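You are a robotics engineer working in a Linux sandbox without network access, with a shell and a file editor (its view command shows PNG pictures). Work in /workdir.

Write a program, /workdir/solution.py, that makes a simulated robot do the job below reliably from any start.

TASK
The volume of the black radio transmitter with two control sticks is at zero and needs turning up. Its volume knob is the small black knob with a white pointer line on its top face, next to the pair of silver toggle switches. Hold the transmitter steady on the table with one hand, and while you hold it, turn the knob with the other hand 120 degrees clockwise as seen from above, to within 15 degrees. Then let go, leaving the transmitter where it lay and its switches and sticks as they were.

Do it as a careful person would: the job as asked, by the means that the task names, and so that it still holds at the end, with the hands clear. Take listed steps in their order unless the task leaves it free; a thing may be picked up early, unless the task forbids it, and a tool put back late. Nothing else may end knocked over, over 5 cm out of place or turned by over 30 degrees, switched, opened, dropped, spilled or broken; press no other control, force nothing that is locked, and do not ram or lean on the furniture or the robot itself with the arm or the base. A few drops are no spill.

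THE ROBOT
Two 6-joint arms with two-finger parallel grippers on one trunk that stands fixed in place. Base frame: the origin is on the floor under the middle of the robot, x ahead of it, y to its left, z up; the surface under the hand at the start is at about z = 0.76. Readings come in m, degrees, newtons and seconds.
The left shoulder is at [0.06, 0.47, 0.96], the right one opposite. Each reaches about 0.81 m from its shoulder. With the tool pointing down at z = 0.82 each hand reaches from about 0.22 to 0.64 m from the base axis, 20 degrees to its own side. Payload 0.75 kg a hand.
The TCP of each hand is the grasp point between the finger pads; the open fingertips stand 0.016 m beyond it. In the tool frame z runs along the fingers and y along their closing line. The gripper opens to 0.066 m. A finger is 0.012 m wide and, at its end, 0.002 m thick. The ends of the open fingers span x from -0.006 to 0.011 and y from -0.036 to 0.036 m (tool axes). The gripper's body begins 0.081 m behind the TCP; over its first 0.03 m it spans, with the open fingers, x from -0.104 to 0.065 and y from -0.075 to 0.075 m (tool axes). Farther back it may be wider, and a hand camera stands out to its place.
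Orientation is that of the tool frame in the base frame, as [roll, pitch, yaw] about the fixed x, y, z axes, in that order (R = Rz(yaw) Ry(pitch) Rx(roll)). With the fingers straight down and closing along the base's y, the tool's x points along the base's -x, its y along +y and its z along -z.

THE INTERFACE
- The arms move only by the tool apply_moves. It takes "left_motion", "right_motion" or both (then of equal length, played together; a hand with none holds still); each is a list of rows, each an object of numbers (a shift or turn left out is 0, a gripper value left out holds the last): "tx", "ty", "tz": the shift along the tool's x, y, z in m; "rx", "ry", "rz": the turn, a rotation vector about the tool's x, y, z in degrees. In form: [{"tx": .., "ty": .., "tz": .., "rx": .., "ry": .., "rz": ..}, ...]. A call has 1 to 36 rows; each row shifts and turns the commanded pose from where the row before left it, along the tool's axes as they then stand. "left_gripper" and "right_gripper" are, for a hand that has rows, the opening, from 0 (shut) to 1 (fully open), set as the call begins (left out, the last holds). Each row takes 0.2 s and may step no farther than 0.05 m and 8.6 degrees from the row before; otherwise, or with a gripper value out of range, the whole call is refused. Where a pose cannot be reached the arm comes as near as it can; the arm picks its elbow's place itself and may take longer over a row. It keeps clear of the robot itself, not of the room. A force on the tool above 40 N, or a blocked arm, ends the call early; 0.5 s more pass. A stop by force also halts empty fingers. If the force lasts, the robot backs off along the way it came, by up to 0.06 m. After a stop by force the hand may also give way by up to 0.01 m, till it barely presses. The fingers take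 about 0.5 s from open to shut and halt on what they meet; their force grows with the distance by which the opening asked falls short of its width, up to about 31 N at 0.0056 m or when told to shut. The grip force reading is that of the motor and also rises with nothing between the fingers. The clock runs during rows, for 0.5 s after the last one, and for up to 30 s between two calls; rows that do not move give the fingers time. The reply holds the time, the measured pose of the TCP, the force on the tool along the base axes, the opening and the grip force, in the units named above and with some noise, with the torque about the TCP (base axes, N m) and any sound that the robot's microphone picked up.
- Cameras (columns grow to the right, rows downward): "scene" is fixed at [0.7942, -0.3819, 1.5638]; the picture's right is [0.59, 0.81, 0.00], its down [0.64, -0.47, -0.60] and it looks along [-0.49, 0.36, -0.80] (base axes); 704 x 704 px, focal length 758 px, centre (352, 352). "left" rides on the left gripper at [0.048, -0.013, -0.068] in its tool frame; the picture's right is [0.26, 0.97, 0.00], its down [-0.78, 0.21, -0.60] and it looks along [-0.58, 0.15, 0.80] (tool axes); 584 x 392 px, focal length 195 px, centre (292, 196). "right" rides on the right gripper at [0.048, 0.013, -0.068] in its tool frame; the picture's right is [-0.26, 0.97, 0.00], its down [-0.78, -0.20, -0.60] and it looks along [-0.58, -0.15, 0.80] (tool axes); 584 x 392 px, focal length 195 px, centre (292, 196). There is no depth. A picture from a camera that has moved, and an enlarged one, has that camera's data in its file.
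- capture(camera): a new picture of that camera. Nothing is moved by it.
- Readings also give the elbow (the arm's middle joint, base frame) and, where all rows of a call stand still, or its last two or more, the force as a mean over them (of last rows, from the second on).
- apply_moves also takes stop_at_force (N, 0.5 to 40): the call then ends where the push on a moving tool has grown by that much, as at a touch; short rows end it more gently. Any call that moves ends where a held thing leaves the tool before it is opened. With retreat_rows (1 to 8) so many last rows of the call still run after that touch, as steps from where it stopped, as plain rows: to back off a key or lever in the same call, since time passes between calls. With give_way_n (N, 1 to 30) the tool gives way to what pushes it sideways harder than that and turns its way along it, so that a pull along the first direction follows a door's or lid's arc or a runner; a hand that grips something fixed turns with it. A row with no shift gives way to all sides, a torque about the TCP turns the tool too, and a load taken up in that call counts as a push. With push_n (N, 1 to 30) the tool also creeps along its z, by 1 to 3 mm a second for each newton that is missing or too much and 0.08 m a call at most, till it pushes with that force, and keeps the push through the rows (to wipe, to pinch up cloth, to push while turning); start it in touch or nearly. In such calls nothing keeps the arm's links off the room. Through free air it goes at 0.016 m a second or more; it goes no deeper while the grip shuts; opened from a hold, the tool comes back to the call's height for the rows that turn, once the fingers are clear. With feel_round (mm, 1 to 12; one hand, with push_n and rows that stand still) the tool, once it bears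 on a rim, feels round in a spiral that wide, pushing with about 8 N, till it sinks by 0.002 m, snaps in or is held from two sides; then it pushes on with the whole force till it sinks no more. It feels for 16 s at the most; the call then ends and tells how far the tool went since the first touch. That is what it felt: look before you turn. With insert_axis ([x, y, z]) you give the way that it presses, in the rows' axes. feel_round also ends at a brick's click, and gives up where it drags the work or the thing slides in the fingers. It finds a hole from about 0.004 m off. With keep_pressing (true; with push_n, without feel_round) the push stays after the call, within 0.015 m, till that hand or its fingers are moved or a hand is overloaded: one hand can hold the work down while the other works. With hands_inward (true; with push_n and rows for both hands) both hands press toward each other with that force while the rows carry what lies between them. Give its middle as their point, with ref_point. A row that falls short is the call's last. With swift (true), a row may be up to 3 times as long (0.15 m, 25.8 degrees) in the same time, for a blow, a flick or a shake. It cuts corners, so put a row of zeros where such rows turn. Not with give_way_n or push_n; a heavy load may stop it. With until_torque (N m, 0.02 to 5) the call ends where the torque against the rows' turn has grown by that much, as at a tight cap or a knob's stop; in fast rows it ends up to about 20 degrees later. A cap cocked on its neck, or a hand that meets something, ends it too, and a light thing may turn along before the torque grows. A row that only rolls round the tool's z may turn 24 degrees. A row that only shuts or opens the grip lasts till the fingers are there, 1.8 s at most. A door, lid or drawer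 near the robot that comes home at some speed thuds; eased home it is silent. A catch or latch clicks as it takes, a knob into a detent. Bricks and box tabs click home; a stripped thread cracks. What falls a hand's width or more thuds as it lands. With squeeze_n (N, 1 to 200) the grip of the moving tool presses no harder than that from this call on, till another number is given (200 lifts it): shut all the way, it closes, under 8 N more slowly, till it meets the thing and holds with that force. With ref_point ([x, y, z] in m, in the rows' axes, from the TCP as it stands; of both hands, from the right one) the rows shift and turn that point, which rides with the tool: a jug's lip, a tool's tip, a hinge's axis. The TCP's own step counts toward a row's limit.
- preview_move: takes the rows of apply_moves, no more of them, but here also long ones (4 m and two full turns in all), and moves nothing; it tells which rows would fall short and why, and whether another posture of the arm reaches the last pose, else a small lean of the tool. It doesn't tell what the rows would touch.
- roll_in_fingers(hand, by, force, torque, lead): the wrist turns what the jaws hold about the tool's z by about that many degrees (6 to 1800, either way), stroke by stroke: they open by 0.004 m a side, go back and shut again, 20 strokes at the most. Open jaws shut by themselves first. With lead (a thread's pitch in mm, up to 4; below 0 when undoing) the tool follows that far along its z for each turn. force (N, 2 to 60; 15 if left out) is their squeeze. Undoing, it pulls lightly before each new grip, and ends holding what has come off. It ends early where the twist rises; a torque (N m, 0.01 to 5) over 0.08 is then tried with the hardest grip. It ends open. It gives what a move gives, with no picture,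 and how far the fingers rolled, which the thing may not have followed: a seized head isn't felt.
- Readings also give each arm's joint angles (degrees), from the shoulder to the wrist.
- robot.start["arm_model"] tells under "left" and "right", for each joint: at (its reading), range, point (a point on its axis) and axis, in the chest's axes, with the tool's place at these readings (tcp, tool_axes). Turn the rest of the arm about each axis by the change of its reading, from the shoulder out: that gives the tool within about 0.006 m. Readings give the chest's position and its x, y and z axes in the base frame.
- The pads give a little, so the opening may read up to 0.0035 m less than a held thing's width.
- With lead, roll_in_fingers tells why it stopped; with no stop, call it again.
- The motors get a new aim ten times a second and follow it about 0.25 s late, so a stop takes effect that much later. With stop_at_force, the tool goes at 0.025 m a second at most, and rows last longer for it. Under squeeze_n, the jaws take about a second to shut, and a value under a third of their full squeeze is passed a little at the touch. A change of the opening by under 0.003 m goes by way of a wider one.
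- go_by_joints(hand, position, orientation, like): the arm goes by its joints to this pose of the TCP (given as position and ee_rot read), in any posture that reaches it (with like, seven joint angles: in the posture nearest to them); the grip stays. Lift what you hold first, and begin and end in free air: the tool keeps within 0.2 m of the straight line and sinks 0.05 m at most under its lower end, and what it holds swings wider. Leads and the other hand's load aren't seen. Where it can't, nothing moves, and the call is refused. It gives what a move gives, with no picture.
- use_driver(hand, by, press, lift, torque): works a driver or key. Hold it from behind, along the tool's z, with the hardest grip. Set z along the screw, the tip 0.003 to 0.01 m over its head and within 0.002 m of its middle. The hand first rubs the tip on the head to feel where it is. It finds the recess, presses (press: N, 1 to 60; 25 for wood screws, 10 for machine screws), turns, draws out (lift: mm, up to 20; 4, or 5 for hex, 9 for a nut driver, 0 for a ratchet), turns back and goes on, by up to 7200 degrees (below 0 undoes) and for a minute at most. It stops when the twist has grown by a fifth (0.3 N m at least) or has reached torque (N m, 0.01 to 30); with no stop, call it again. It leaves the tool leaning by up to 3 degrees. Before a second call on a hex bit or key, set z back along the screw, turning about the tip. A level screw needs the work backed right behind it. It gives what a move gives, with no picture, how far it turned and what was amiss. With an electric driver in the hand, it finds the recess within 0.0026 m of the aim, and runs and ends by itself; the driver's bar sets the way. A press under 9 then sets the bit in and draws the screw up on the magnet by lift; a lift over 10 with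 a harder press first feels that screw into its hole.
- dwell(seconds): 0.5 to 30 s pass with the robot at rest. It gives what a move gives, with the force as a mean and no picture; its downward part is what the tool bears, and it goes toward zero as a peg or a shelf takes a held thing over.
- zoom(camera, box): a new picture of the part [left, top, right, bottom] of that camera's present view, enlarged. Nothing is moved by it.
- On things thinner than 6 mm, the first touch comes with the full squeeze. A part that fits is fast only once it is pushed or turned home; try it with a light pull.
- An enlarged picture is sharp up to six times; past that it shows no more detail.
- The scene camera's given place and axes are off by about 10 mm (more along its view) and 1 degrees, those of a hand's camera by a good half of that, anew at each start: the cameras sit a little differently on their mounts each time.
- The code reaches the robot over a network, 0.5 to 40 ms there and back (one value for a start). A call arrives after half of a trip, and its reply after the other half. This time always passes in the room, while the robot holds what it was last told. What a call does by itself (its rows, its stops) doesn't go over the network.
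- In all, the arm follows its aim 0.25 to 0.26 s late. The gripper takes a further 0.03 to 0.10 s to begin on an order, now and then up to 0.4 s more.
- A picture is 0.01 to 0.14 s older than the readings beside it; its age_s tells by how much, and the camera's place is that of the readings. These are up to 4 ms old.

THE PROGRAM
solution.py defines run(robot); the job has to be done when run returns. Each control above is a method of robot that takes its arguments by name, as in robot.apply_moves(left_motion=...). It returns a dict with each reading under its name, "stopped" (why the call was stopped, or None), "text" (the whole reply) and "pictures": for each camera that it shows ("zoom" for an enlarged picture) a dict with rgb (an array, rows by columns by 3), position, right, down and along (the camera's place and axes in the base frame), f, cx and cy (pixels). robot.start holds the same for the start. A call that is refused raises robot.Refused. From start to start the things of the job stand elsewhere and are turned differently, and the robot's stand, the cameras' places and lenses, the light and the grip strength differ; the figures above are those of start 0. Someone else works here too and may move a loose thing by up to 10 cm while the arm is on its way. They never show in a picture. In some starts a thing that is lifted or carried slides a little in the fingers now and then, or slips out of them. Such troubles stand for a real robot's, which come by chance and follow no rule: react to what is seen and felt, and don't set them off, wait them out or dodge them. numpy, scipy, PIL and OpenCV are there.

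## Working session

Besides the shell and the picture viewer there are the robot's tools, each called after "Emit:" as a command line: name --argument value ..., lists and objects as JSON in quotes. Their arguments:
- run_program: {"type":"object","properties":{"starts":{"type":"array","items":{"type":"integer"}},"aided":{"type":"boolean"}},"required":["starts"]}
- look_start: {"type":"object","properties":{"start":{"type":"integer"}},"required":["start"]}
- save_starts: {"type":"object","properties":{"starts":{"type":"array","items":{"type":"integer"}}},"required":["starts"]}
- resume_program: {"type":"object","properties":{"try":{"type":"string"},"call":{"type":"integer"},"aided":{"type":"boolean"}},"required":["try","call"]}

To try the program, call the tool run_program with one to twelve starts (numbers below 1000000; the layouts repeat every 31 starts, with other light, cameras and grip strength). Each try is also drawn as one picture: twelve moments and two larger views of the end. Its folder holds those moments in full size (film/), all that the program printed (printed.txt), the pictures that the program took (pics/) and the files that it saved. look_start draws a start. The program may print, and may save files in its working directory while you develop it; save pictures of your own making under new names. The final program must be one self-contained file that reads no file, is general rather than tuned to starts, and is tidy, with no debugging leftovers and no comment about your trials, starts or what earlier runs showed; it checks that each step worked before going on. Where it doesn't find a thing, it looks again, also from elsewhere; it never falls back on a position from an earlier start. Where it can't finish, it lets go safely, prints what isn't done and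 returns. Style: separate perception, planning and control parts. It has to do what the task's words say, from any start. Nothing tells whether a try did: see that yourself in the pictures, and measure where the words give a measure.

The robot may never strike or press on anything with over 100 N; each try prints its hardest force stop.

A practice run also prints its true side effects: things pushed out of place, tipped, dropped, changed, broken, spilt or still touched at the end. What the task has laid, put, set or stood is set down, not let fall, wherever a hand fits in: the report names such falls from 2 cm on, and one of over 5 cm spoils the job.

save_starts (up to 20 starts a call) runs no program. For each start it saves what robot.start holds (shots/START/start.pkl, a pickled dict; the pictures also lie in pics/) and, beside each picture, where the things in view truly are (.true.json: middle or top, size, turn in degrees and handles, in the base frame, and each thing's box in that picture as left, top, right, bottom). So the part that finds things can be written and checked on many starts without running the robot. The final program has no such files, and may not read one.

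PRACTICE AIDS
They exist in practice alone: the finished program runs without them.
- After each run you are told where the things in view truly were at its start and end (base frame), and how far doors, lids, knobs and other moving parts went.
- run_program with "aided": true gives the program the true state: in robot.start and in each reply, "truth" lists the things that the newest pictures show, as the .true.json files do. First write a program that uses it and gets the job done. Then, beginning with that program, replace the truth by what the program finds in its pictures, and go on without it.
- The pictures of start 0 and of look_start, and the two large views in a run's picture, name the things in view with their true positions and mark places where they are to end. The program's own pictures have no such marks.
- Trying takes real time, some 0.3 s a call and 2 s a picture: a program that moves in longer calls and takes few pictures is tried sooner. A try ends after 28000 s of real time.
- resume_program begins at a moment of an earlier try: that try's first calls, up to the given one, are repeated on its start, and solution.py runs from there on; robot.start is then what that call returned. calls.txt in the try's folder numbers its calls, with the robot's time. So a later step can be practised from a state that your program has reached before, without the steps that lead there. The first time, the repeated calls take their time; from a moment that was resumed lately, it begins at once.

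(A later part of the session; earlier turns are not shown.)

```bash
cd /workdir && ls && cat build.sh && wc -l src/* && cat src/a_head.py src/b_model.py
```

```text
__pycache__
ba.pkl
ba.py
build.sh
carve.py
clear.py
dbg.sh
dev.py
exp.py
exp2.py
exp3.py
fingerfit.py
kin.py
lib0.py
m1.png
mont.py
p1.txt
p2.txt
parts.py
pics
poses.npy
runs
scenefits.pkl
shots
solution.py
src
src_bak_ctx7
start0
survey.py
t_dbg.py
t_hold.py
t_mask.py
t_plan.py
t_ptr.py
t_s.py
t_sag.py
t_sag2.py
t_sag3.py
t_sag4.py
t_scene.py
t_tri.py
t_why.py
#!/bin/bash
cd /workdir; cat src/a_head.py src/b_model.py src/c_percept.py src/d_find.py src/f_plan.py src/g_control.py src/z_debug.py > solution.py; python -m py_compile solution.py
   75 src/a_head.py
  157 src/b_model.py
  110 src/c_percept.py
  118 src/d_find.py
  278 src/f_plan.py
  450 src/g_control.py
   17 src/z_debug.py
 1205 total
"""Turn the volume knob of a radio transmitter 120 degrees clockwise.

One hand grips a handle of the transmitter and bears it down on the table.  The
other is steered onto the knob by its own camera and turns it in short strokes
that keep the fingers away from the toggle switches; the knob's white line is
read after every stroke.

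Lengths are in millimetres and angles in degrees; a pose is a 4 x 4 matrix.
"""
from collections import namedtuple
from functools import lru_cache
from itertools import product

import cv2
import numpy as np
from scipy import ndimage
from scipy.spatial.distance import cdist
from scipy.spatial.transform import Rotation


class Trouble(Exception):
    """A step did not work out."""


# --------------------------------------------------------------------------
# Geometry
# --------------------------------------------------------------------------

X, Y, Z = np.eye(3)
inv = np.linalg.inv


def unit(vectors):
    return vectors / np.maximum(np.linalg.norm(vectors, axis=-1, keepdims=True), 1e-12)


def wrap(angle):
    return (angle + 180.0) % 360.0 - 180.0


def frame(rotation=np.eye(3), origin=(0, 0, 0)):
    pose = np.eye(4)
    pose[:3, :3], pose[:3, 3] = rotation, origin
    return pose


def shift(offset):
    return frame(origin=offset)


def turn(rotvec, about=(0, 0, 0)):
    rotation = cv2.Rodrigues(np.radians(np.asarray(rotvec, float)))[0]
    return frame(rotation, about - rotation @ about)


def rotvec_of(pose):
    return Rotation.from_matrix(pose[:3, :3]).as_rotvec(degrees=True)


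def apply(pose, points):
    return np.asarray(points, float) @ pose[:3, :3].T + pose[:3, 3]


def heading(vector):
    return np.degrees(np.arctan2(vector[1], vector[0]))


def angle_between(a, b):
    return np.degrees(np.arccos(np.clip(unit(a) @ unit(b), -1, 1)))


def grid(*axes):
    return np.array(list(product(*axes)), float)


# --------------------------------------------------------------------------
# Shapes of the transmitter and of the hands
#
# The transmitter's frame lies in the middle of its face, with x to the user's
# right, y from the handles to the switches, and z up.  Solids are arrays of
# balls (x, y, z, radius).
# --------------------------------------------------------------------------

TABLE_HEIGHT = 760.0
FACE_HEIGHT = 51.5                      # above the table
KNOB_TOP = np.array([-44.0, 76.6, 8.6])
KNOB_RADIUS = 4.75
NUTS = [(-58.4, 81.05), (-64.9, 64.9), (58.4, 67.0)]
GIMBALS = [(-58.2, 25.3), (60.2, 25.35)]
BUTTONS = [(-22.27 + 13.8 * i, -23.42) for i in range(4)]
SCREEN = (-25.16, 21.9, -11.44, 59.66)
BEZEL = (-27.7, 24.44, -13.98, 62.2)
PLATE = [(-91.5, 46.86), (-72.3, 52.5), (-64.9, 89.9), (-74.0, 86.0), (-85.5, 67.0)]
FACE = [(-81, 20), (-70, 6), (-27, 8), (-27, -31), (24, -31), (24, 8), (70, 6), (83, 20),
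        (82, 40), (72, 78), (42, 80), (36, 68), (-30, 70), (-37, 82), (-68, 82), (-84, 50)]
HANDLE = np.array([(66, -8, -22, 21), (77, -30, -27, 19), (82.5, -40, -29.5, 17), (85.5, -50, -32, 15.5),
                   (87.7, -60, -35, 14.5), (90, -70, -38, 12.5), (91.5, -78, -40, 10)], float)
HANDLES = [HANDLE, HANDLE * (-1, 1, 1, 1)]
# Spots without controls that lie over the transmitter's feet; pressed farther out, it would tip.
BARE_SPOTS = np.array([(20, 61, 4.5), (77, -30, -8), (-77, -30, -8), (85.5, -50, -16.5), (-85.5, -50, -16.5)])

FULL_GAP = 66.0
TIP_Z = 16.0                            # the fingertips, in the tool frame
TIP_FRONT, TIP_REAR, TIP_THICKNESS = 8.3, -1.4, 1.6
FRONT_SLOPE, REAR_SLOPE, OUTER_SLOPE, INNER_SLOPE = 0.203, 0.345, 0.435, 0.092
FINGER_ROOT = np.array([(21, 2, -36), (22, 30, -38), (22, 42, -52), (20, 42, -75), (-30, 0, -85), (-25, 2, -50)])

# Points on edges; seen along its tangent in a picture, an edge is bright on the left.
Edges = namedtuple("Edges", "points tangents")


def joined(parts):
    return Edges(*(np.vstack(column) for column in zip(*parts)))


def path_edges(corners, spacing, margin=0.8):
    parts = []
    for a, b in zip(corners[:-1], corners[1:]):
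        length, tangent = np.linalg.norm(b - a), unit(b - a)
        inset = min(margin, length / 2)
        steps = np.linspace(inset, length - inset, max(1, round(length / spacing)))
        parts.append((a + np.outer(steps, tangent), np.tile(tangent, (len(steps), 1))))
    return joined(parts)


def loop_edges(corners, z, spacing, bright_inside=True):
    corners = np.c_[corners, np.full(len(corners), z)][::1 if bright_inside else -1]
    return path_edges(np.vstack([corners, corners[:1]]), spacing)


def rectangle(left, right, bottom, top):
    return np.array([(left, bottom), (right, bottom), (right, top), (left, top)], float)


def ring(centre, radius, count, phase=0.0):
    angles = np.radians(phase + np.arange(count) * 360.0 / count)
    return np.asarray(centre) + radius * np.c_[np.cos(angles), np.sin(angles)]


def face_edges():
    """The lines on the transmitter's face that do not move with any control."""
    parts = [loop_edges(rectangle(*SCREEN), 4.97, 3),
             loop_edges(rectangle(*BEZEL), 4.36, 3, bright_inside=False),
             path_edges(np.c_[PLATE[:3], np.full(3, 0.44)], 1.5)]
    parts += [loop_edges(rectangle(-5.5, 5.5, -4.4, 4.4) + at, 6.14, 3) for at in BUTTONS]
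    parts += [loop_edges(ring(at, 4.14, 6, 30), 2.59, 1.5) for at in NUTS]
    for at in GIMBALS:
        parts.append(loop_edges(ring(at, 21.56, 48), 0.06, 3))
        parts.append(loop_edges(ring(at, 23.92, 48), 0.0, 3, bright_inside=False))
    return joined(parts)


def handle_edges(eye):
    """The outline of both handles against the table, as far as the face does not hide it from a point."""
    parts = []
    for handle in HANDLES:
        centres, radii = handle[1:, :3], handle[1:, 3:]
        sight = unit(centres - eye)
        left = unit(np.cross(np.gradient(centres, axis=0), sight))
        onward = np.cross(sight[-1], left[-1])
        cap = centres[-1] + ring((0, 0), radii[-1], 12)[1:6] @ np.array([left[-1], onward])
        parts.append(path_edges(np.vstack([centres + radii * left, cap, (centres - radii * left)[::-1]]), 1.5))
    points, tangents = joined(parts)
    crossings = points + (eye - points) * points[:, 2:] / (points[:, 2:] - eye[2])
    shown = [cv2.pointPolygonTest(np.float32(FACE), (x, y), False) < 0 for x, y, _ in crossings]
    return Edges(points[shown], tangents[shown])


def finger_corners(side, gap, back):
    """A finger's cross-section `back` behind its tip: front outer, front inner, rear inner, rear outer."""
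    front, rear = TIP_FRONT + FRONT_SLOPE * back, TIP_REAR - REAR_SLOPE * back
    inner = side * (gap / 2 + INNER_SLOPE * back)
    outer = side * (gap / 2 + TIP_THICKNESS + OUTER_SLOPE * back)
    return np.c_[[front, front, rear, rear], [outer, inner, inner, outer], np.full(4, TIP_Z - back)]


def finger_hull(side, gap):
    return np.vstack([finger_corners(side, gap, 0), (FINGER_ROOT + Y * gap / 2) * (1, side, 1)])


def finger_edges(gap):
    """The outline of both fingertips as the hand's camera sees it."""
    parts = []
    for side in (-1, 1):
        tip, root = finger_corners(side, gap, 0), finger_corners(side, gap, 25)
        parts.append(path_edges(np.array([root[0], *tip[:3], root[2]])[::-side], 1.2))
    return joined(parts)


def balls(points, radius):
    points = np.reshape(points, (-1, 3))
    return np.c_[points, np.broadcast_to(radius, len(points))]


def placed_balls(pose, solid):
    return balls(apply(pose, solid[:, :3]), solid[:, 3])


def clearance(first, second):
    return (cdist(first[:, :3], second[:, :3]) - first[:, 3:] - second[:, 3]).min()


def fingertip_balls(gap):
    """The skin of the fingers' last 24 mm."""
    sections = [finger_corners(side, gap, back) for side in (-1, 1) for back in range(0, 25, 2)]
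    return balls([np.linspace(corners, np.roll(corners, 1, axis=0), 6, endpoint=False) for corners in sections], 0.0)


@lru_cache(maxsize=None)
def hand_balls(gap):
    return np.vstack([
        balls([finger_corners(side, gap, back) for side in (-1, 1) for back in (0, 12, 25, 40, 55)], 1.0),
        balls(grid([-18, 3, 24], [-gap / 2 - 15, gap / 2 + 15], [-50, -68]), 12),   # the fingers' roots
        balls(grid([-8, 10], np.linspace(-56, 56, 6), [-97]), 23),                  # their rail
        balls(grid([56], [-15, 15], [-80]), 15),                                    # the camera
        balls([(-85, 0, -117), (-45, 0, -120)], (32, 22)),                          # the bracket on the back
        balls(grid([0], [0], [-135, -165, -200]), 36)])                             # the wrist


FACE_EDGES = face_edges()
SHELL_BALLS = np.vstack([
    balls(grid(np.linspace(-76, 78, 12), np.linspace(10, 76, 6), [-13, -35]), 15),
    balls(grid(np.linspace(-19, 16, 4), [-25, -10], [-9, -30]), 15), *HANDLES])
SWITCH_BALLS = np.vstack([np.linspace((x, y, 1, 1.4), (x, y + 6, 16, 2.3), 9) for x, y in NUTS])
BY_THE_KNOB_BALLS = np.vstack([
    SWITCH_BALLS, balls([(*at, 2) for at in ring(NUTS[0], 4.1, 12)], 0.5),
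    balls([(*at, 3) for at in ring((-24.5, 69), 6.5, 24)] + [(-31, y, 3) for y in range(55, 69, 2)], 1.5)])
CONTROL_BALLS = np.vstack([
    SWITCH_BALLS, balls([(60.2, 25.4, 10), (60.2, 25.4, 21), (-58.2, 19, 10), (-58.2, 14, 20)], 7),
    balls([(x, y, 2) for x, y in BUTTONS] + [KNOB_TOP - 4 * Z], 7)])
```

```bash
cd /workdir && cat src/f_plan.py
```

```text
# --------------------------------------------------------------------------
# Planning
# --------------------------------------------------------------------------

REAL_JOINTS = [0, 1, 3, 4, 5, 6]        # of the seven that the robot reports
ELBOW, WRIST_BEND, ROLL = 2, 4, 5
LEAST_BEND, EASY_BEND = 34.0, 58.0      # of the elbow: the straighter it is, the more the hand jitters
PLINTH_FRONT, PLINTH_TOP = 220.0, 875.0     # the plate that carries the arms
POINTING_DOWN = frame(np.diag([1.0, -1.0, -1.0]))

KNOB_GAP = 15.5                         # the fingers' opening on their way round the knob
STROKE_SPAN = 32.0
HOVER = 22.0                            # how far above its grip the turning hand lines up
STANDOFF = 70.0                         # the same for the holding hand


class Arm:
    """The kinematics of one arm, as its motors read."""

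    def __init__(self, start, name):
        model = start["arm_model"][name]
        chest = frame(np.transpose(start["chest axes"]), 1000 * np.array(start["chest position"]))
        self.name = name
        self.home = np.array(model["at"])[REAL_JOINTS]
        self.low, self.high = np.array(model["range"])[REAL_JOINTS].T
        self.points = apply(chest, 1000 * np.array(model["point"])[REAL_JOINTS])
        self.axes = unit(np.array(model["axis"])[REAL_JOINTS] @ chest[:3, :3].T)
        rotation = Rotation.from_matrix(np.transpose(model["tool_axes"])).as_matrix()
        self.tool = chest @ frame(rotation, 1000 * np.array(model["tcp"]))
        self.shoulder = self.points[1]
        self.wrist_in_tool = apply(inv(self.tool), self.points[4])
        self.bends = np.arange(120.0, 15.0, -5.0)
        bent = [np.where(np.arange(6) == ELBOW, bend, self.home) for bend in self.bends]
        self.spans = np.array([np.linalg.norm(self.chain(joints)[1][4] - self.shoulder) for joints in bent])

    def chain(self, joints):
        """The tool's pose, and each joint's point and axis."""
        motion, points, axes = np.eye(4), [], []
        for point, axis, angle in zip(self.points, self.axes, joints - self.home):
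            points.append(apply(motion, point))
            axes.append(motion[:3, :3] @ axis)
            motion = motion @ turn(axis * angle, point)
        return motion @ self.tool, np.array(points), np.array(axes)

    def pose(self, joints):
        return self.chain(joints)[0]

    def bend(self, pose):
        """Roughly how far the elbow is bent with the tool in this pose."""
        return np.interp(np.linalg.norm(apply(pose, self.wrist_in_tool) - self.shoulder), self.spans, self.bends)

    def strain(self, pose):
        """What it costs to work in this pose."""
        bend = self.bend(pose)
        return max(EASY_BEND - bend, 0) ** 2 / 20 if bend >= LEAST_BEND else np.inf

    def solve(self, pose, seed=None):
        """The joints for a pose, nearest to `seed`, or None.  The roll is not held to its range."""
        joints = np.array(self.home if seed is None else seed, float)
        for _ in range(40):
            tool, points, axes = self.chain(joints)
            error = np.r_[np.degrees(pose[:3, 3] - tool[:3, 3]), 200 * rotvec_of(pose @ inv(tool))]
            if abs(error).max() < 0.5:
                inside = (joints >= self.low) & (joints <= self.high)
                return joints if inside[:ROLL].all() else None
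            slopes = np.vstack([np.cross(axes, tool[:3, 3] - points).T, 200 * axes.T])
            step = np.linalg.solve(slopes.T @ slopes + np.eye(6), slopes.T @ error)
            joints += step / max(1.0, abs(step).max() / 25)
            joints[ELBOW] = max(joints[ELBOW], 14.0)
        return None

    def posture(self, pose):
        """The joints for a pose, with room to spare at every joint's ends, or None."""
        joints = self.solve(pose) if self.bend(pose) >= LEAST_BEND - 3 else None
        if joints is None:
            return None
        joints[ROLL] = wrap(joints[ROLL])
        roomy = (joints > self.low + 6) & (joints < self.high - 6)
        return joints if roomy.all() and joints[WRIST_BEND] > 15 else None

    def within_reach(self, pose):
        """The pose, moved level toward the shoulder if it is too far away."""
        offset = apply(pose, self.wrist_in_tool) - self.shoulder
        excess = np.hypot(*offset[:2]) - np.sqrt(self.spans[self.bends <= 45][0] ** 2 - offset[2] ** 2)
        return shift(-max(excess, 0) * unit(offset * (1, 1, 0))) @ pose

    def sweep(self, start, end):
        """Postures, one a row, that turn all joints evenly."""
        poses = [self.pose(joints) for joints in np.linspace(start, end, 11)]
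        steps = [inv(a) @ b for a, b in zip(poses, poses[1:])]
        rows = 10 * max(max(np.linalg.norm(step[:3, 3]) / 25, np.linalg.norm(rotvec_of(step)) / 6) for step in steps)
        return np.linspace(start, end, int(rows) + 2)[1:]

    def line(self, start, pose):
        """Postures, one a row, that take the tool slowly and straight to a pose."""
        origin, path = self.pose(start), [start]
        step = inv(origin) @ pose
        rows = 1 + int(max(np.linalg.norm(step[:3, 3]) / 8, np.linalg.norm(rotvec_of(step)) / 5))
        for part in np.linspace(0, 1, rows + 1)[1:]:
            path.append(self.solve(origin @ shift(part * step[:3, 3]) @ turn(part * rotvec_of(step)), path[-1]))
            if path[-1] is None:
                raise Trouble(f"the {self.name} hand cannot reach far enough")
        return np.array(path[1:])

    def body(self, joints, gap):
        tool, points, _ = self.chain(joints)
        links = [np.linspace(points[a], points[b], 7) for a, b in ((1, 2), (2, 4))]
        return np.vstack([placed_balls(tool, hand_balls(gap)), balls(links, 36)])

    def swept(self, route, gap):
        """The arm's body all along a route of postures."""
        return np.vstack([self.body(joints, gap) for a, b in zip(route, route[1:]) for joints in np.linspace(a, b, 5)])


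def leaning(toward, degrees):
    """The turn that tips an upright hand's wrist toward a direction."""
    return turn(unit(np.cross(Z, toward)) * degrees)


def lean_of(grip):
    return angle_between(grip[:3, 2], -Z)


def misses_plinth(solid):
    return ((solid[:, 0] - solid[:, 3] > PLINTH_FRONT) | (solid[:, 2] - solid[:, 3] > PLINTH_TOP)).all()


def lookout(arm, target, swing=0.0):
    """A high pose on the arm's own side from which its camera sees the target."""
    side = np.sign(arm.shoulder[1])
    place = np.clip(target[0] - 50, 300, 520), target[1] + 240 * side, target[2] + 220
    return arm.within_reach(shift(place) @ leaning(side * Y, 25) @ turn(Z * (180 + swing)) @ POINTING_DOWN)


def way_down(arm, pose, height):
    """The postures on the way to a pose: `height` above it, and in it; or None."""
    low = arm.posture(pose)
    high = None if low is None else arm.solve(arm.within_reach(shift(Z * height) @ pose), low)
    return None if high is None or abs(high[ROLL]) > arm.high[ROLL] - 2 else [high, low]


def knob_grip(lean, tool_heading):
    """The tool's pose on the knob, in the transmitter's frame."""
    tip_height = 2.8 + 2 * np.hypot(*lean[:2, 2])
    return (shift((*KNOB_TOP[:2], tip_height)) @ lean @ turn(Z * tool_heading)
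            @ POINTING_DOWN @ shift((-1.5, 0, -TIP_Z)))


# The turning hand rolls within STROKE_SPAN about its `grip`.
Stroke = namedtuple("Stroke", "grip route cost")


def stroke_route(arm, face, grip):
    """The postures on the way to the knob and at both ends of a stroke, or None."""
    first, last = (face @ grip @ turn(Z * end * STROKE_SPAN / 2) for end in (-1, 1))
    route, ends = way_down(arm, face @ grip @ shift(-Z * HOVER), 80), [arm.posture(first), arm.posture(last)]
    fits = route and all(joints is not None and abs(joints[ROLL] - route[0][ROLL]) < 90 for joints in ends)
    return route + ends if fits else None


def knob_leans(arm, face):
    """Leans of the hand that bring the knob within the arm's reach, each with its cost, the cheapest first."""
    toward = apply(inv(face), arm.shoulder) - KNOB_TOP
    leans = [(np.eye(4), 0.0)] + [(leaning(apply(turn(Z * swerve), toward), degrees), degrees ** 2 / 25)
                                  for degrees in range(4, 41, 4) for swerve in (0, -25, 25, -50, 50)]
    costed = [(lean, cost + arm.strain(face @ knob_grip(lean, heading(toward)))) for lean, cost in leans]
    return sorted(costed, key=lambda entry: entry[1])


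def stroke_options(arm, face, headings, surcharge):
    """Ever better strokes about one of these headings that keep off the switches."""
    fingers, limit = fingertip_balls(KNOB_GAP), np.inf
    for lean, lean_cost in knob_leans(arm, face):
        if lean_cost >= limit:
            break
        grips = [knob_grip(lean, tool_heading) for tool_heading in headings]
        rooms = np.array([clearance(placed_balls(grip, fingers), BY_THE_KNOB_BALLS) for grip in grips])
        askew = np.degrees([grip[2, 1] for grip in grips])
        costs = np.where(rooms > 2, lean_cost + askew ** 2 / 8 + 8 * np.maximum(4.5 - rooms, 0), np.inf)
        span = round(STROKE_SPAN / (headings[1] - headings[0])) + 1
        costs = ndimage.maximum_filter1d(costs, span, mode="constant", cval=np.inf)
        for at in np.argsort(costs):
            route = stroke_route(arm, face, grips[at]) if costs[at] < limit else None
            if route:
                limit = costs[at]
                yield Stroke(grips[at], route, limit + surcharge)


def best_strokes(arm, face):
    """The best stroke for the camera on either side of the knob; from the switches' side it sees less."""
    for middle, surcharge in ((-17, 0), (163, 6)):
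        yield from list(stroke_options(arm, face, middle + np.arange(-56, 41, 4), surcharge))[-1:]


# The holding hand comes in `gap` wide and ends with `width` between its fingers.
Hold = namedtuple("Hold", "grip gap width cost")


def pinches():
    """Grips across either handle."""
    for handle, at, pitch, bank, flip in product(HANDLES, (2, 3, 4), range(-60, 61, 10), range(-30, 31, 10), (0, 180)):
        along, width = handle[at - 1, :3] - handle[at + 1, :3], 2 * handle[at, 3]
        grip = (shift(handle[at, :3]) @ turn(Z * heading(along)) @ turn(X * bank) @ turn(Y * pitch)
                @ turn(Z * flip) @ POINTING_DOWN @ shift((-3, 0, 6 - TIP_Z)))
        yield Hold(grip, width + 18, width, lean_of(grip) / 5 + abs(bank) / 5)


def presses(shoulder):
    """Shut fingertips set on a bare spot of the shell."""
    corners = np.vstack([finger_corners(side, 0, 0) for side in (-1, 1)])
    for spot, lean, swerve, roll in product(BARE_SPOTS, range(15, 76, 5), (0, -15, 15, -30, 30), range(0, 360, 30)):
        toward = apply(turn(Z * swerve), shoulder - spot)
        grip = shift(spot) @ leaning(toward, lean) @ turn(Z * roll) @ POINTING_DOWN @ shift((-3.5, 0, -TIP_Z))
        tips = apply(grip, corners)
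        camera_below = max(0.0, -grip[2, 0])
        if camera_below < 0.45:
            yield Hold(shift(spot - tips[tips[:, 2].argmin()]) @ grip, 0.0, 0.0, 30 + lean / 3 + 15 * camera_below)


def room_round(hand, hold):
    """How far the holding hand keeps off the table, the shell and the controls."""
    off_table = (hand[:, 2] - hand[:, 3]).min() + FACE_HEIGHT
    behind_tips = hand_balls(hold.gap)[:, 2] < TIP_Z - 30
    off_shell = clearance(hand if hold.width else hand[behind_tips], SHELL_BALLS)
    return min(off_table + 2, off_shell + 3, clearance(hand, CONTROL_BALLS) - 3)


def short_of(hold, distance):
    """The holding hand's pose on its way in: a grip comes along the fingers, a press more from above."""
    back = -hold.grip[:3, 2]
    return shift(distance * (back if hold.width else unit(back + Z))) @ hold.grip


def hold_route(arm, face, hold):
    """The postures on the way into a hold, or None."""
    last = arm.posture(face @ hold.grip)
    route = None if last is None else way_down(arm, face @ short_of(hold, STANDOFF), 80)
    return route + [last] if route and abs(route[1] - last).max() < 40 else None


Plan = namedtuple("Plan", "turner holder stroke hold hold_route cost")


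def plans_with(stroke, turner, holder, face, postures, poor_holds, limit):
    """Ever better plans that use this stroke and cost less than `limit`."""
    waiting = turner.body(postures[turner.name], FULL_GAP)
    turning = turner.swept([postures[turner.name], *stroke.route], KNOB_GAP)
    for hold in sorted([*pinches(), *presses(apply(inv(face), holder.shoulder))], key=lambda hold: hold.cost):
        cost = stroke.cost + hold.cost + holder.strain(face @ hold.grip) / 3
        cost += 40 * sum(np.linalg.norm(hold.grip[:3, 3] - poor.grip[:3, 3]) < 15 for poor in poor_holds)
        if cost >= limit:
            continue
        hand = placed_balls(hold.grip, hand_balls(hold.gap))
        room, hand = room_round(hand, hold), placed_balls(face, hand)
        apart = clearance(turning, hand)
        cost += 2 * max(0, 11 - room) + max(0, 50 - apart) / 2
        if room < 5 or apart < 15 or cost >= limit or not misses_plinth(hand):
            continue
        route = hold_route(holder, face, hold)
        if (route and clearance(turning, holder.body(route[-1], hold.gap)) > 15
                and clearance(waiting, holder.swept([postures[holder.name], *route], hold.gap)) > 25):
            limit = cost
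            yield Plan(turner.name, holder.name, stroke, hold, route, cost)


def plan_job(arms, face, postures, poor_holds):
    """Which hand turns and which holds, and how, starting from these postures and shunning these holds."""
    choices = [(stroke, *pair) for pair in (arms, arms[::-1]) for stroke in best_strokes(pair[0], face)]
    plans = []
    for stroke, turner, holder in sorted(choices, key=lambda choice: choice[0].cost):
        limit = plans[-1].cost if plans else np.inf
        if stroke.cost < limit:
            plans += plans_with(stroke, turner, holder, face, postures, poor_holds, limit)
    if not plans:
        raise Trouble("the hands cannot reach both the knob and a place to hold the transmitter")
    return plans[-1]
```

```bash
cd /workdir && cat src/g_control.py src/z_debug.py
```

```text
# --------------------------------------------------------------------------
# Control
# --------------------------------------------------------------------------

TURN = 120.0
TURN_TOLERANCE = 4.0
ATTEMPTS = 5
KNOB_SQUEEZE, HANDLE_SQUEEZE = 14.0, 18.0       # newtons
PINCH_BEARING, PRESS_BEARING = 4.0, 22.0        # the holding hand aims this far below where it rests
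JOINT_SAG = np.array([0.0, 1.5, 0.45, 0.0, 0.0, 0.0])           # a joint rests this far past its aim,
JOINT_FRICTION = np.array([0.1, 1.2, 0.35, 0.12, 0.2, 0.25])    # give or take this much
JOINT_GRAIN = np.array([0.04, 0.05, 0.08, 0.15, 0.15, 0.4])     # less than this is not worth a move
LEARNING = 0.2
TABLE_AREA = ((200, 750), (-350, 400))
MOST_ROWS = 36


class HeldUp(Trouble):
    """A move ended early."""


def row_between(start, end):
    step = inv(start) @ end
    return dict(zip(("tx", "ty", "tz", "rx", "ry", "rz"), map(float, np.r_[step[:3, 3] / 1000, rotvec_of(step)])))


class Link:
    """The robot and its newest readings."""

    def __init__(self, robot):
        self.robot, self.start, self.readings = robot, robot.start, robot.start
        self.unsure = {"left", "right"}         # the hands whose commanded pose is not known

    def act(self, control, **arguments):
        try:
            self.readings = getattr(self.robot, control)(**arguments)
        except self.robot.Refused as refusal:
            raise Trouble(f"the robot refused a move ({refusal})") from None
        if self.readings["stopped"] or "out of reach" in self.readings["text"]:
            self.unsure = {"left", "right"}
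            DBG("HELD UP", self.readings["text"][:300])
            raise HeldUp(f"a move was held up ({self.readings['stopped'] or 'out of reach'})")

    def view(self, camera):
        return View(self.robot.capture(camera=camera)["pictures"][camera])

    def close_view(self, camera, pixels):
        """The part of a camera's picture round these pixels, enlarged."""
        size = View(self.start["pictures"][camera]).size
        low, high = (np.clip(end, 0, size) for end in (pixels.min(axis=0), pixels.max(axis=0)))
        half = size / 2 * np.clip(((high - low) / size).max(), 1 / 6, 0.98)
        centre = np.clip((low + high) / 2, half + 1, size - half - 1)
        box = [round(float(edge)) for edge in np.r_[centre - half, centre + half]]
        return View(self.robot.zoom(camera=camera, box=box)["pictures"]["zoom"])


class Hand:
    """Moves one arm and its fingers, making up for the sag and the friction in its joints."""

    def __init__(self, link, name):
        self.link, self.name, self.arm = link, name, Arm(link.start, name)
        self.aim = None
        self.sag, self.friction = JOINT_SAG, JOINT_FRICTION
        self.way_back = []

    def reading(self, key):
        return self.link.readings[f"{self.name}_{key}"]

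    @property
    def joints(self):
        """The joint angles, with their rounding undone by the tool's position."""
        rounded = np.array(self.reading("joint angles"))[REAL_JOINTS]
        tool, points, axes = self.arm.chain(rounded)
        slopes = np.radians(np.cross(axes, tool[:3, 3] - points))
        error = 1000 * np.array(self.reading("position")) - tool[:3, 3]
        return rounded + slopes @ np.linalg.solve(slopes.T @ slopes + 10 * np.eye(3), error)

    @property
    def pose(self):
        return self.arm.pose(self.joints)

    @property
    def gap(self):
        return 1000 * self.reading("finger_gap")

    def send(self, rows, **options):
        for at in range(0, len(rows), MOST_ROWS):
            self.link.act("apply_moves", **{f"{self.name}_motion": rows[at:at + MOST_ROWS]}, **options)

    def aim_anew(self, joints):
        """A move by the robot's own joint control, after which the commanded pose is known."""
        pose = self.arm.pose(joints)
        angles = Rotation.from_matrix(pose[:3, :3]).as_euler("xyz", degrees=True)
        self.link.act("go_by_joints", hand=self.name, position=(pose[:3, 3] / 1000).tolist(),
                      orientation=angles.tolist(), like=np.insert(joints, ELBOW, 0).tolist())
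        self.aim = joints
        self.link.unsure.discard(self.name)

    def known_aim(self):
        if self.name in self.link.unsure:
            self.aim_anew(self.joints - self.sag)
        return self.aim

    def aim_through(self, aims):
        poses = [self.arm.pose(joints) for joints in (self.known_aim(), *aims)]
        self.send([row_between(a, b) for a, b in zip(poses, poses[1:])])
        self.aim = aims[-1]

    def follow(self, path, learn):
        """Go through these postures, one a row.  Each joint's aim leads it by its friction until it is there."""
        start = self.joints
        moving = abs(path[-1] - start) > JOINT_GRAIN
        directions = np.sign(np.diff([start, *path], axis=0)) * moving
        leads = directions * self.friction - self.sag
        self.aim_through([start + leads[0], *(path + leads), path[-1] + leads[-1], path[-1] - self.sag])
        miss = np.clip((self.joints - path[-1]) * moving, -JOINT_FRICTION, JOINT_FRICTION)
        DBG(self.name, "moved", path[-1] - start, "miss", self.joints - path[-1], "sag", self.sag[1:3], "fr", self.friction[1:3],
            "err", self.pose[:3, 3] - self.arm.pose(path[-1])[:3, 3], "F", self.reading("force"), "t", self.link.readings["time"])
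        if learn:
            self.sag = self.sag + LEARNING * miss
            self.friction = np.maximum(self.friction - LEARNING * directions[-1] * miss, 0.3 * JOINT_FRICTION)

    def pursue(self, path_from_here, learn):
        """Follow a path.  Friction alone can set off the robot's force stop, so it is taken up again once."""
        try:
            self.follow(path_from_here(), learn)
        except HeldUp:
            self.follow(path_from_here(), learn=False)

    def travel(self, joints):
        """A long move through free air."""
        self.pursue(lambda: self.arm.sweep(self.joints, joints), learn=True)

    def glide(self, pose, learn=True):
        """A short straight move."""
        self.pursue(lambda: self.arm.line(self.joints, pose), learn)

    def settle(self, pose, level, upright):
        """Glide to a pose, to within these distances along the table and above it."""
        for _ in range(5):
            self.glide(pose)
            error = self.pose[:3, 3] - pose[:3, 3]
            if np.hypot(*error[:2]) < level and abs(error[2]) < upright:
                break

    def roll(self, degrees):
        """Turn the hand about its own axis, clockwise as seen from its wrist."""
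        _, _, axes = self.arm.chain(self.joints)
        change = np.eye(6)[ROLL] * degrees * np.sign(axes[ROLL] @ self.pose[:3, 2])
        self.aim_through(self.known_aim() + np.outer(np.linspace(0, 1, int(abs(degrees) / 8.4) + 2)[1:], change))

    def open(self, gap):
        self.send([{}] * 3, **{f"{self.name}_gripper": gap / FULL_GAP})
        if abs(self.gap - gap) > 1:
            self.send([{}] * 4)
        if abs(self.gap - gap) > 2.5:
            raise Trouble(f"the {self.name} hand's fingers did not go to their opening")

    def shut(self, newtons):
        self.send([{}] * 5, **{f"{self.name}_gripper": 0.0}, squeeze_n=newtons)
        for _ in range(4):
            before = self.gap
            self.send([{}])
            DBG("shut", before, self.gap, self.reading("grasp_force"))
            if abs(self.gap - before) < 0.3:
                break


class Eye:
    """A hand's camera.  It keeps the transmitter's place in the terms of that hand's readings."""

    def __init__(self, hand):
        self.hand, self.link, self.name = hand, hand.link, hand.name
        self.wide = View(self.link.start["pictures"][self.name])
        self.stated_mount = inv(self.wide.pose) @ hand.pose
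        self.mount = None               # the tool's true pose before the camera
        self.backdrop = None
        self.droop = np.eye(3)          # the turn from the tool as it reads to the tool as it is
        self.face = None

    def camera(self):
        reading = self.hand.pose
        return frame(self.droop @ reading[:3, :3], reading[:3, 3]) @ inv(self.mount)

    def reading_at(self, grip):
        """What the motors read when the tool has this pose in the transmitter's frame."""
        tool = self.face @ grip
        return frame(self.droop.T @ tool[:3, :3], tool[:3, 3])

    def calibrate(self):
        """Find the fingers in the picture.  Pictures add up, so that they stand out of any dark backdrop."""
        spread = finger_edges(FULL_GAP).points[:, None] + grid(*[(-8, 8)] * 3)
        view = self.link.close_view(self.name, self.wide.pixels(self.stated_mount, spread.reshape(-1, 3)))
        view.shade = self.backdrop = view.shade if self.backdrop is None else np.maximum(view.shade, self.backdrop)
        self.mount = fit_fingers(view, self.stated_mount, self.hand.gap)

    def masked(self, view, others):
        for side in (-1, 1):
            view.hide_hull(self.mount, finger_hull(side, self.hand.gap))
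        view.hide_balls(inv(self.camera()), others)
        return view

    def look(self, others, fit, about, leeway, **how):
        """Look for the transmitter near its last place.  Gives the view and its pose before the camera, or None."""
        expected = inv(self.camera()) @ self.face
        spread = about[:, None] + grid(*[(-leeway, leeway)] * 2, [0])
        view = self.masked(self.link.close_view(self.name, self.wide.pixels(expected, spread.reshape(-1, 3))), others)
        seen = fit(view, expected, leeway, **how)
        if seen is None:
            return None
        normal = (self.hand.pose @ inv(self.mount) @ seen)[:3, 2]
        self.droop = leaning(-normal, angle_between(normal, Z))[:3, :3]
        before, self.face = self.face, self.camera() @ seen
        DBG(self.name, "face", self.face[:3, 3], round(heading(self.face[:3, 0]), 1), "change", self.face[:3, 3] - before[:3, 3],
            "droop", rotvec_of(self.droop), "tool", (inv(seen) @ self.mount)[:3, 3])
        return view, seen

    def search(self, others, area):
        """Look for the transmitter anywhere in an area of the table."""
        view = self.masked(self.link.view(self.name), others)
        for self.face in face_candidates(view, self.camera(), area, TABLE_HEIGHT + FACE_HEIGHT, count=2):
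            if self.look(others, fit_face, FACE_EDGES.points, leeway=12, sway=4):
                return True
        return False


def spot_from_scene(link):
    """Roughly where the scene camera sees the transmitter, or None."""
    view = link.view("scene")
    for candidate in face_candidates(view, view.pose, TABLE_AREA, TABLE_HEIGHT + FACE_HEIGHT, count=3):
        if fit_face(view, inv(view.pose) @ candidate, leeway=9) is not None:
            return candidate[:3, 3]
    return None


class Job:
    """The steps of the job, in their order."""

    def __init__(self, robot):
        self.link = Link(robot)
        self.hands = {name: Hand(self.link, name) for name in ("left", "right")}
        self.eyes = {name: Eye(hand) for name, hand in self.hands.items()}
        self.plan = None
        self.poor_holds = []
        self.zero = None                # the pointer's heading before any turn
        self.turned = 0.0
        self.done = False

    def other_arm(self, name):
        other = self.hands["left" if name == "right" else "right"]
        return other.arm.body(other.joints, round(other.gap))

    def survey(self):
        """Bring both hands to their lookouts and find the transmitter with each one's camera."""
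        for eye in self.eyes.values():
            if eye.mount is None:
                eye.hand.open(FULL_GAP)
                eye.calibrate()
        spot = spot_from_scene(self.link)
        area = TABLE_AREA if spot is None else [(at - 140, at + 140) for at in spot[:2]]
        target = np.array([450, 50, TABLE_HEIGHT + FACE_HEIGHT]) if spot is None else spot
        for hand in sorted(self.hands.values(), key=lambda hand: abs(hand.pose[1, 3] - target[1])):
            self.go_to_lookout(hand, target, 0)
        for name, eye in self.eyes.items():
            for swing in (0, 35, -35, 70):
                if swing:
                    self.go_to_lookout(eye.hand, target, swing)
                if eye.mount is None:
                    eye.calibrate()
                if eye.mount is not None and eye.search(self.other_arm(name), area):
                    break
                area = TABLE_AREA if eye.mount is not None else area
            else:
                raise Trouble(f"the {name} hand's camera does not find the transmitter")

    @staticmethod
    def go_to_lookout(hand, target, swing):
        joints = hand.arm.posture(lookout(hand.arm, target, swing))
        if joints is None:
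            raise Trouble(f"the {hand.name} hand cannot reach its lookout")
        hand.aim_anew(joints)

    def make_plan(self):
        face = self.eyes["left"].face.copy()
        face[:3, 3] = np.mean([eye.face[:3, 3] for eye in self.eyes.values()], axis=0)
        postures = {name: hand.joints for name, hand in self.hands.items()}
        self.plan = plan_job([hand.arm for hand in self.hands.values()], face, postures, self.poor_holds)
        DBG("PLAN", self.plan.turner, "lean", lean_of(self.plan.stroke.grip), heading(self.plan.stroke.grip[:3, 0]), self.plan.stroke.route[-1],
            "hold", self.plan.hold.grip[:3, 3], lean_of(self.plan.hold.grip), self.plan.hold.width, self.plan.hold_route[-1])

    def look(self, name, fits, about, leeway):
        for fit in fits:
            sighting = self.eyes[name].look(self.other_arm(name), fit, about, leeway)
            if sighting:
                return sighting
        raise Trouble(f"the {name} hand's camera does not see the transmitter where it was")

    def take_hold(self):
        """Bring the holding hand down on the transmitter, looking on the way whether it still lies there."""
        name, hold = self.plan.holder, self.plan.hold
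        hand, eye = self.hands[name], self.eyes[name]
        whole = np.vstack([FACE_EDGES.points, *(handle[:, :3] for handle in HANDLES)])
        hand.open(max(hold.gap, KNOB_GAP))
        hand.way_back.append(hand.joints)
        hand.travel(self.plan.hold_route[0])
        self.look(name, (fit_face, fit_outline), whole, leeway=21)
        hand.way_back.append(hand.joints)
        for back in (STANDOFF, STANDOFF / 2):
            hand.glide(eye.reading_at(short_of(hold, back)))
            self.look(name, (fit_outline,), whole, leeway=9)
        if hold.width:
            hand.settle(eye.reading_at(hold.grip), level=2, upright=3)
            hand.shut(HANDLE_SQUEEZE)
        else:
            hand.open(0)
            hand.settle(eye.reading_at(shift(Z * 9) @ hold.grip), level=2, upright=3)
        self.bear_down()

    def bear_down(self):
        """Lower the holding hand's aim until it rests firmly on the transmitter."""
        hand, hold = self.hands[self.plan.holder], self.plan.hold
        for depth in (PINCH_BEARING,) if hold.width else (0.6 * PRESS_BEARING, PRESS_BEARING, PRESS_BEARING):
            if self.holder_in_place():
                hand.glide(shift(-Z * depth) @ hand.pose, learn=False)
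                DBG("pic", self.link.view(hand.name).size)
            if self.is_held():
                return
        self.poor_holds.append(hold)
        raise Trouble("the holding hand gets no firm hold of the transmitter")

    def holder_in_place(self):
        hand, hold = self.hands[self.plan.holder], self.plan.hold
        astray = hand.pose[:3, 3] - self.eyes[hand.name].reading_at(hold.grip)[:3, 3]
        DBG("in place?", hand.gap, astray)
        return abs(hand.gap - hold.width) < 9 and np.hypot(*astray[:2]) < 18 and astray[2] > -12

    def is_held(self):
        hand = self.hands[self.plan.holder]
        above_aim = hand.pose[2, 3] - hand.arm.pose(hand.aim + hand.sag)[2, 3]
        DBG("held?", above_aim, hand.reading("force"))
        return self.holder_in_place() and (self.plan.hold.width > 0 or above_aim > 0.65 * PRESS_BEARING)

    def look_at_knob(self):
        """The fingertips' place in the transmitter's frame, or None if the pointer cannot be read."""
        name = self.plan.turner
        view, seen = self.look(name, (fit_face,), KNOB_TOP + grid((-28, 60), (-45, 12), [-8]), leeway=4.5)
        pointer = read_pointer(view, seen)
        if pointer is None:
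            return None
        self.zero = pointer if self.zero is None else self.zero
        self.turned = wrap(self.zero - pointer - TURN) + TURN
        DBG("POINTER", pointer, self.turned)
        return apply(inv(seen) @ self.eyes[name].mount, Z * TIP_Z)

    def line_up(self, grip, level, upright):
        """Steer the turning hand by its camera until it is within these distances of a pose."""
        hand, eye = self.hands[self.plan.turner], self.eyes[self.plan.turner]
        for _ in range(6):
            tips = self.look_at_knob()
            error = np.full(3, np.inf) if tips is None else tips - apply(grip, Z * TIP_Z)
            DBG("line up", error)
            if np.hypot(*error[:2]) < level and abs(error[2]) < upright:
                return
            hand.settle(eye.reading_at(grip), 0.7 * level, 0.7 * upright)
        raise Trouble("the turning hand does not line up with the knob")

    def reach_knob(self):
        hand, eye, stroke = self.hands[self.plan.turner], self.eyes[self.plan.turner], self.plan.stroke
        hand.open(KNOB_GAP)
        hand.way_back.append(hand.joints)
        hand.travel(stroke.route[0])
        self.look(hand.name, (fit_face,), FACE_EDGES.points, leeway=27)
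        hand.way_back.append(hand.joints)
        for back, level, upright in ((HOVER, 3, 5), (10, 1.5, 3.5), (0, 1.3, 2.2)):
            hand.glide(eye.reading_at(stroke.grip @ shift(-Z * back)))
            self.line_up(stroke.grip @ shift(-Z * back), level, upright)

    def turn_knob(self):
        """Turn stroke by stroke, then lift the hand off the knob and read the pointer once more."""
        hand, eye, stroke = self.hands[self.plan.turner], self.eyes[self.plan.turner], self.plan.stroke
        for _ in range(10):
            left_over = TURN - self.turned
            if abs(left_over) < TURN_TOLERANCE:
                break
            roll = np.clip(left_over / np.ceil(abs(left_over) / STROKE_SPAN - 0.1), -STROKE_SPAN, STROKE_SPAN)
            first = stroke.grip @ turn(-Z * roll / 2)
            hand.roll(rotvec_of(inv(hand.pose) @ eye.reading_at(first))[2])
            self.line_up(first, level=1.4, upright=2.5)
            if not self.is_held():
                self.bear_down()
            hand.shut(KNOB_SQUEEZE)
            if not 5 < hand.gap < 13:
                raise Trouble("the knob is not between the fingers")
            hand.roll(roll)
            self.turned += roll
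            hand.open(KNOB_GAP)
            self.look_at_knob()
        hand.glide(hand.pose @ shift(-Z * HOVER), learn=False)
        if self.look_at_knob() is None:
            raise Trouble("the knob's pointer cannot be read")
        if abs(TURN - self.turned) > 2 * TURN_TOLERANCE:
            raise Trouble("the knob does not follow the fingers")
        self.done = True

    def withdraw(self, name, gap, step):
        """Ease a hand off, open it, draw it back by a step in its own frame and take it out the way it came."""
        hand = self.hands[name]
        if len(hand.way_back) > 1:
            hand.glide(hand.pose, learn=False)
            hand.open(gap)
            hand.glide(hand.pose @ step, learn=False)
        while hand.way_back:
            hand.travel(hand.way_back.pop())

    def let_go(self):
        if self.plan:
            hold = self.plan.hold
            self.withdraw(self.plan.turner, KNOB_GAP, shift(-Z * HOVER))
            self.withdraw(self.plan.holder, hold.gap, inv(hold.grip) @ short_of(hold, 50))

    def attempt(self):
        """Let go of whatever is still held, and go through the job from its beginning."""
        self.let_go()
        if not self.done:
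            self.survey()
            self.make_plan()
            self.take_hold()
            self.reach_knob()
            self.turn_knob()
            self.let_go()


def run(robot):
    job = Job(robot)
    for _ in range(ATTEMPTS):
        try:
            job.attempt()
            print(f"Done: the knob is turned {job.turned:.0f} degrees clockwise and the hands are clear.")
            return
        except Trouble as trouble:
            DBG("TROUBLE", trouble)
            print(f"Breaking off: {trouble}.")
    try:
        job.let_go()
    except Trouble as trouble:
        print(f"Not done: the hands are not clear of the transmitter, as {trouble}.")
    if not job.done:
        print(f"Not done: the knob is turned about {job.turned:.0f} of {TURN:.0f} degrees.")




_N = [0]
def DBG(*args, view=None, pose=None, edges=None, fit=None, image=None):
    np.set_printoptions(precision=2, suppress=True, linewidth=250)
    _N[0] += 1
    if view is not None:
        im = (255 * (view.rgb / 255.) ** .6).astype(np.uint8)
        im[view.usable == 0] //= np.array([1, 2, 2], np.uint8)
        im = cv2.resize(im, None, fx=2, fy=2)
        for p, m, v in zip(view.pixels(pose, edges.points), fit.matched, fit.visible):
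            if v: cv2.circle(im, tuple(np.int32(np.round(2 * p + .5))), 2, (0, 255, 0) if m else (255, 0, 0), -1)
        cv2.imwrite(f"d{_N[0]:03d}_{args[0]}.jpg", im[..., ::-1])
    if image is not None:
        cv2.imwrite(f"d{_N[0]:03d}_{args[0]}.jpg", cv2.normalize(image, None, 0, 255, cv2.NORM_MINMAX)[::-1].astype(np.uint8))
    with open("debug.txt", "a") as f:
        print(_N[0], *args, file=f)
```

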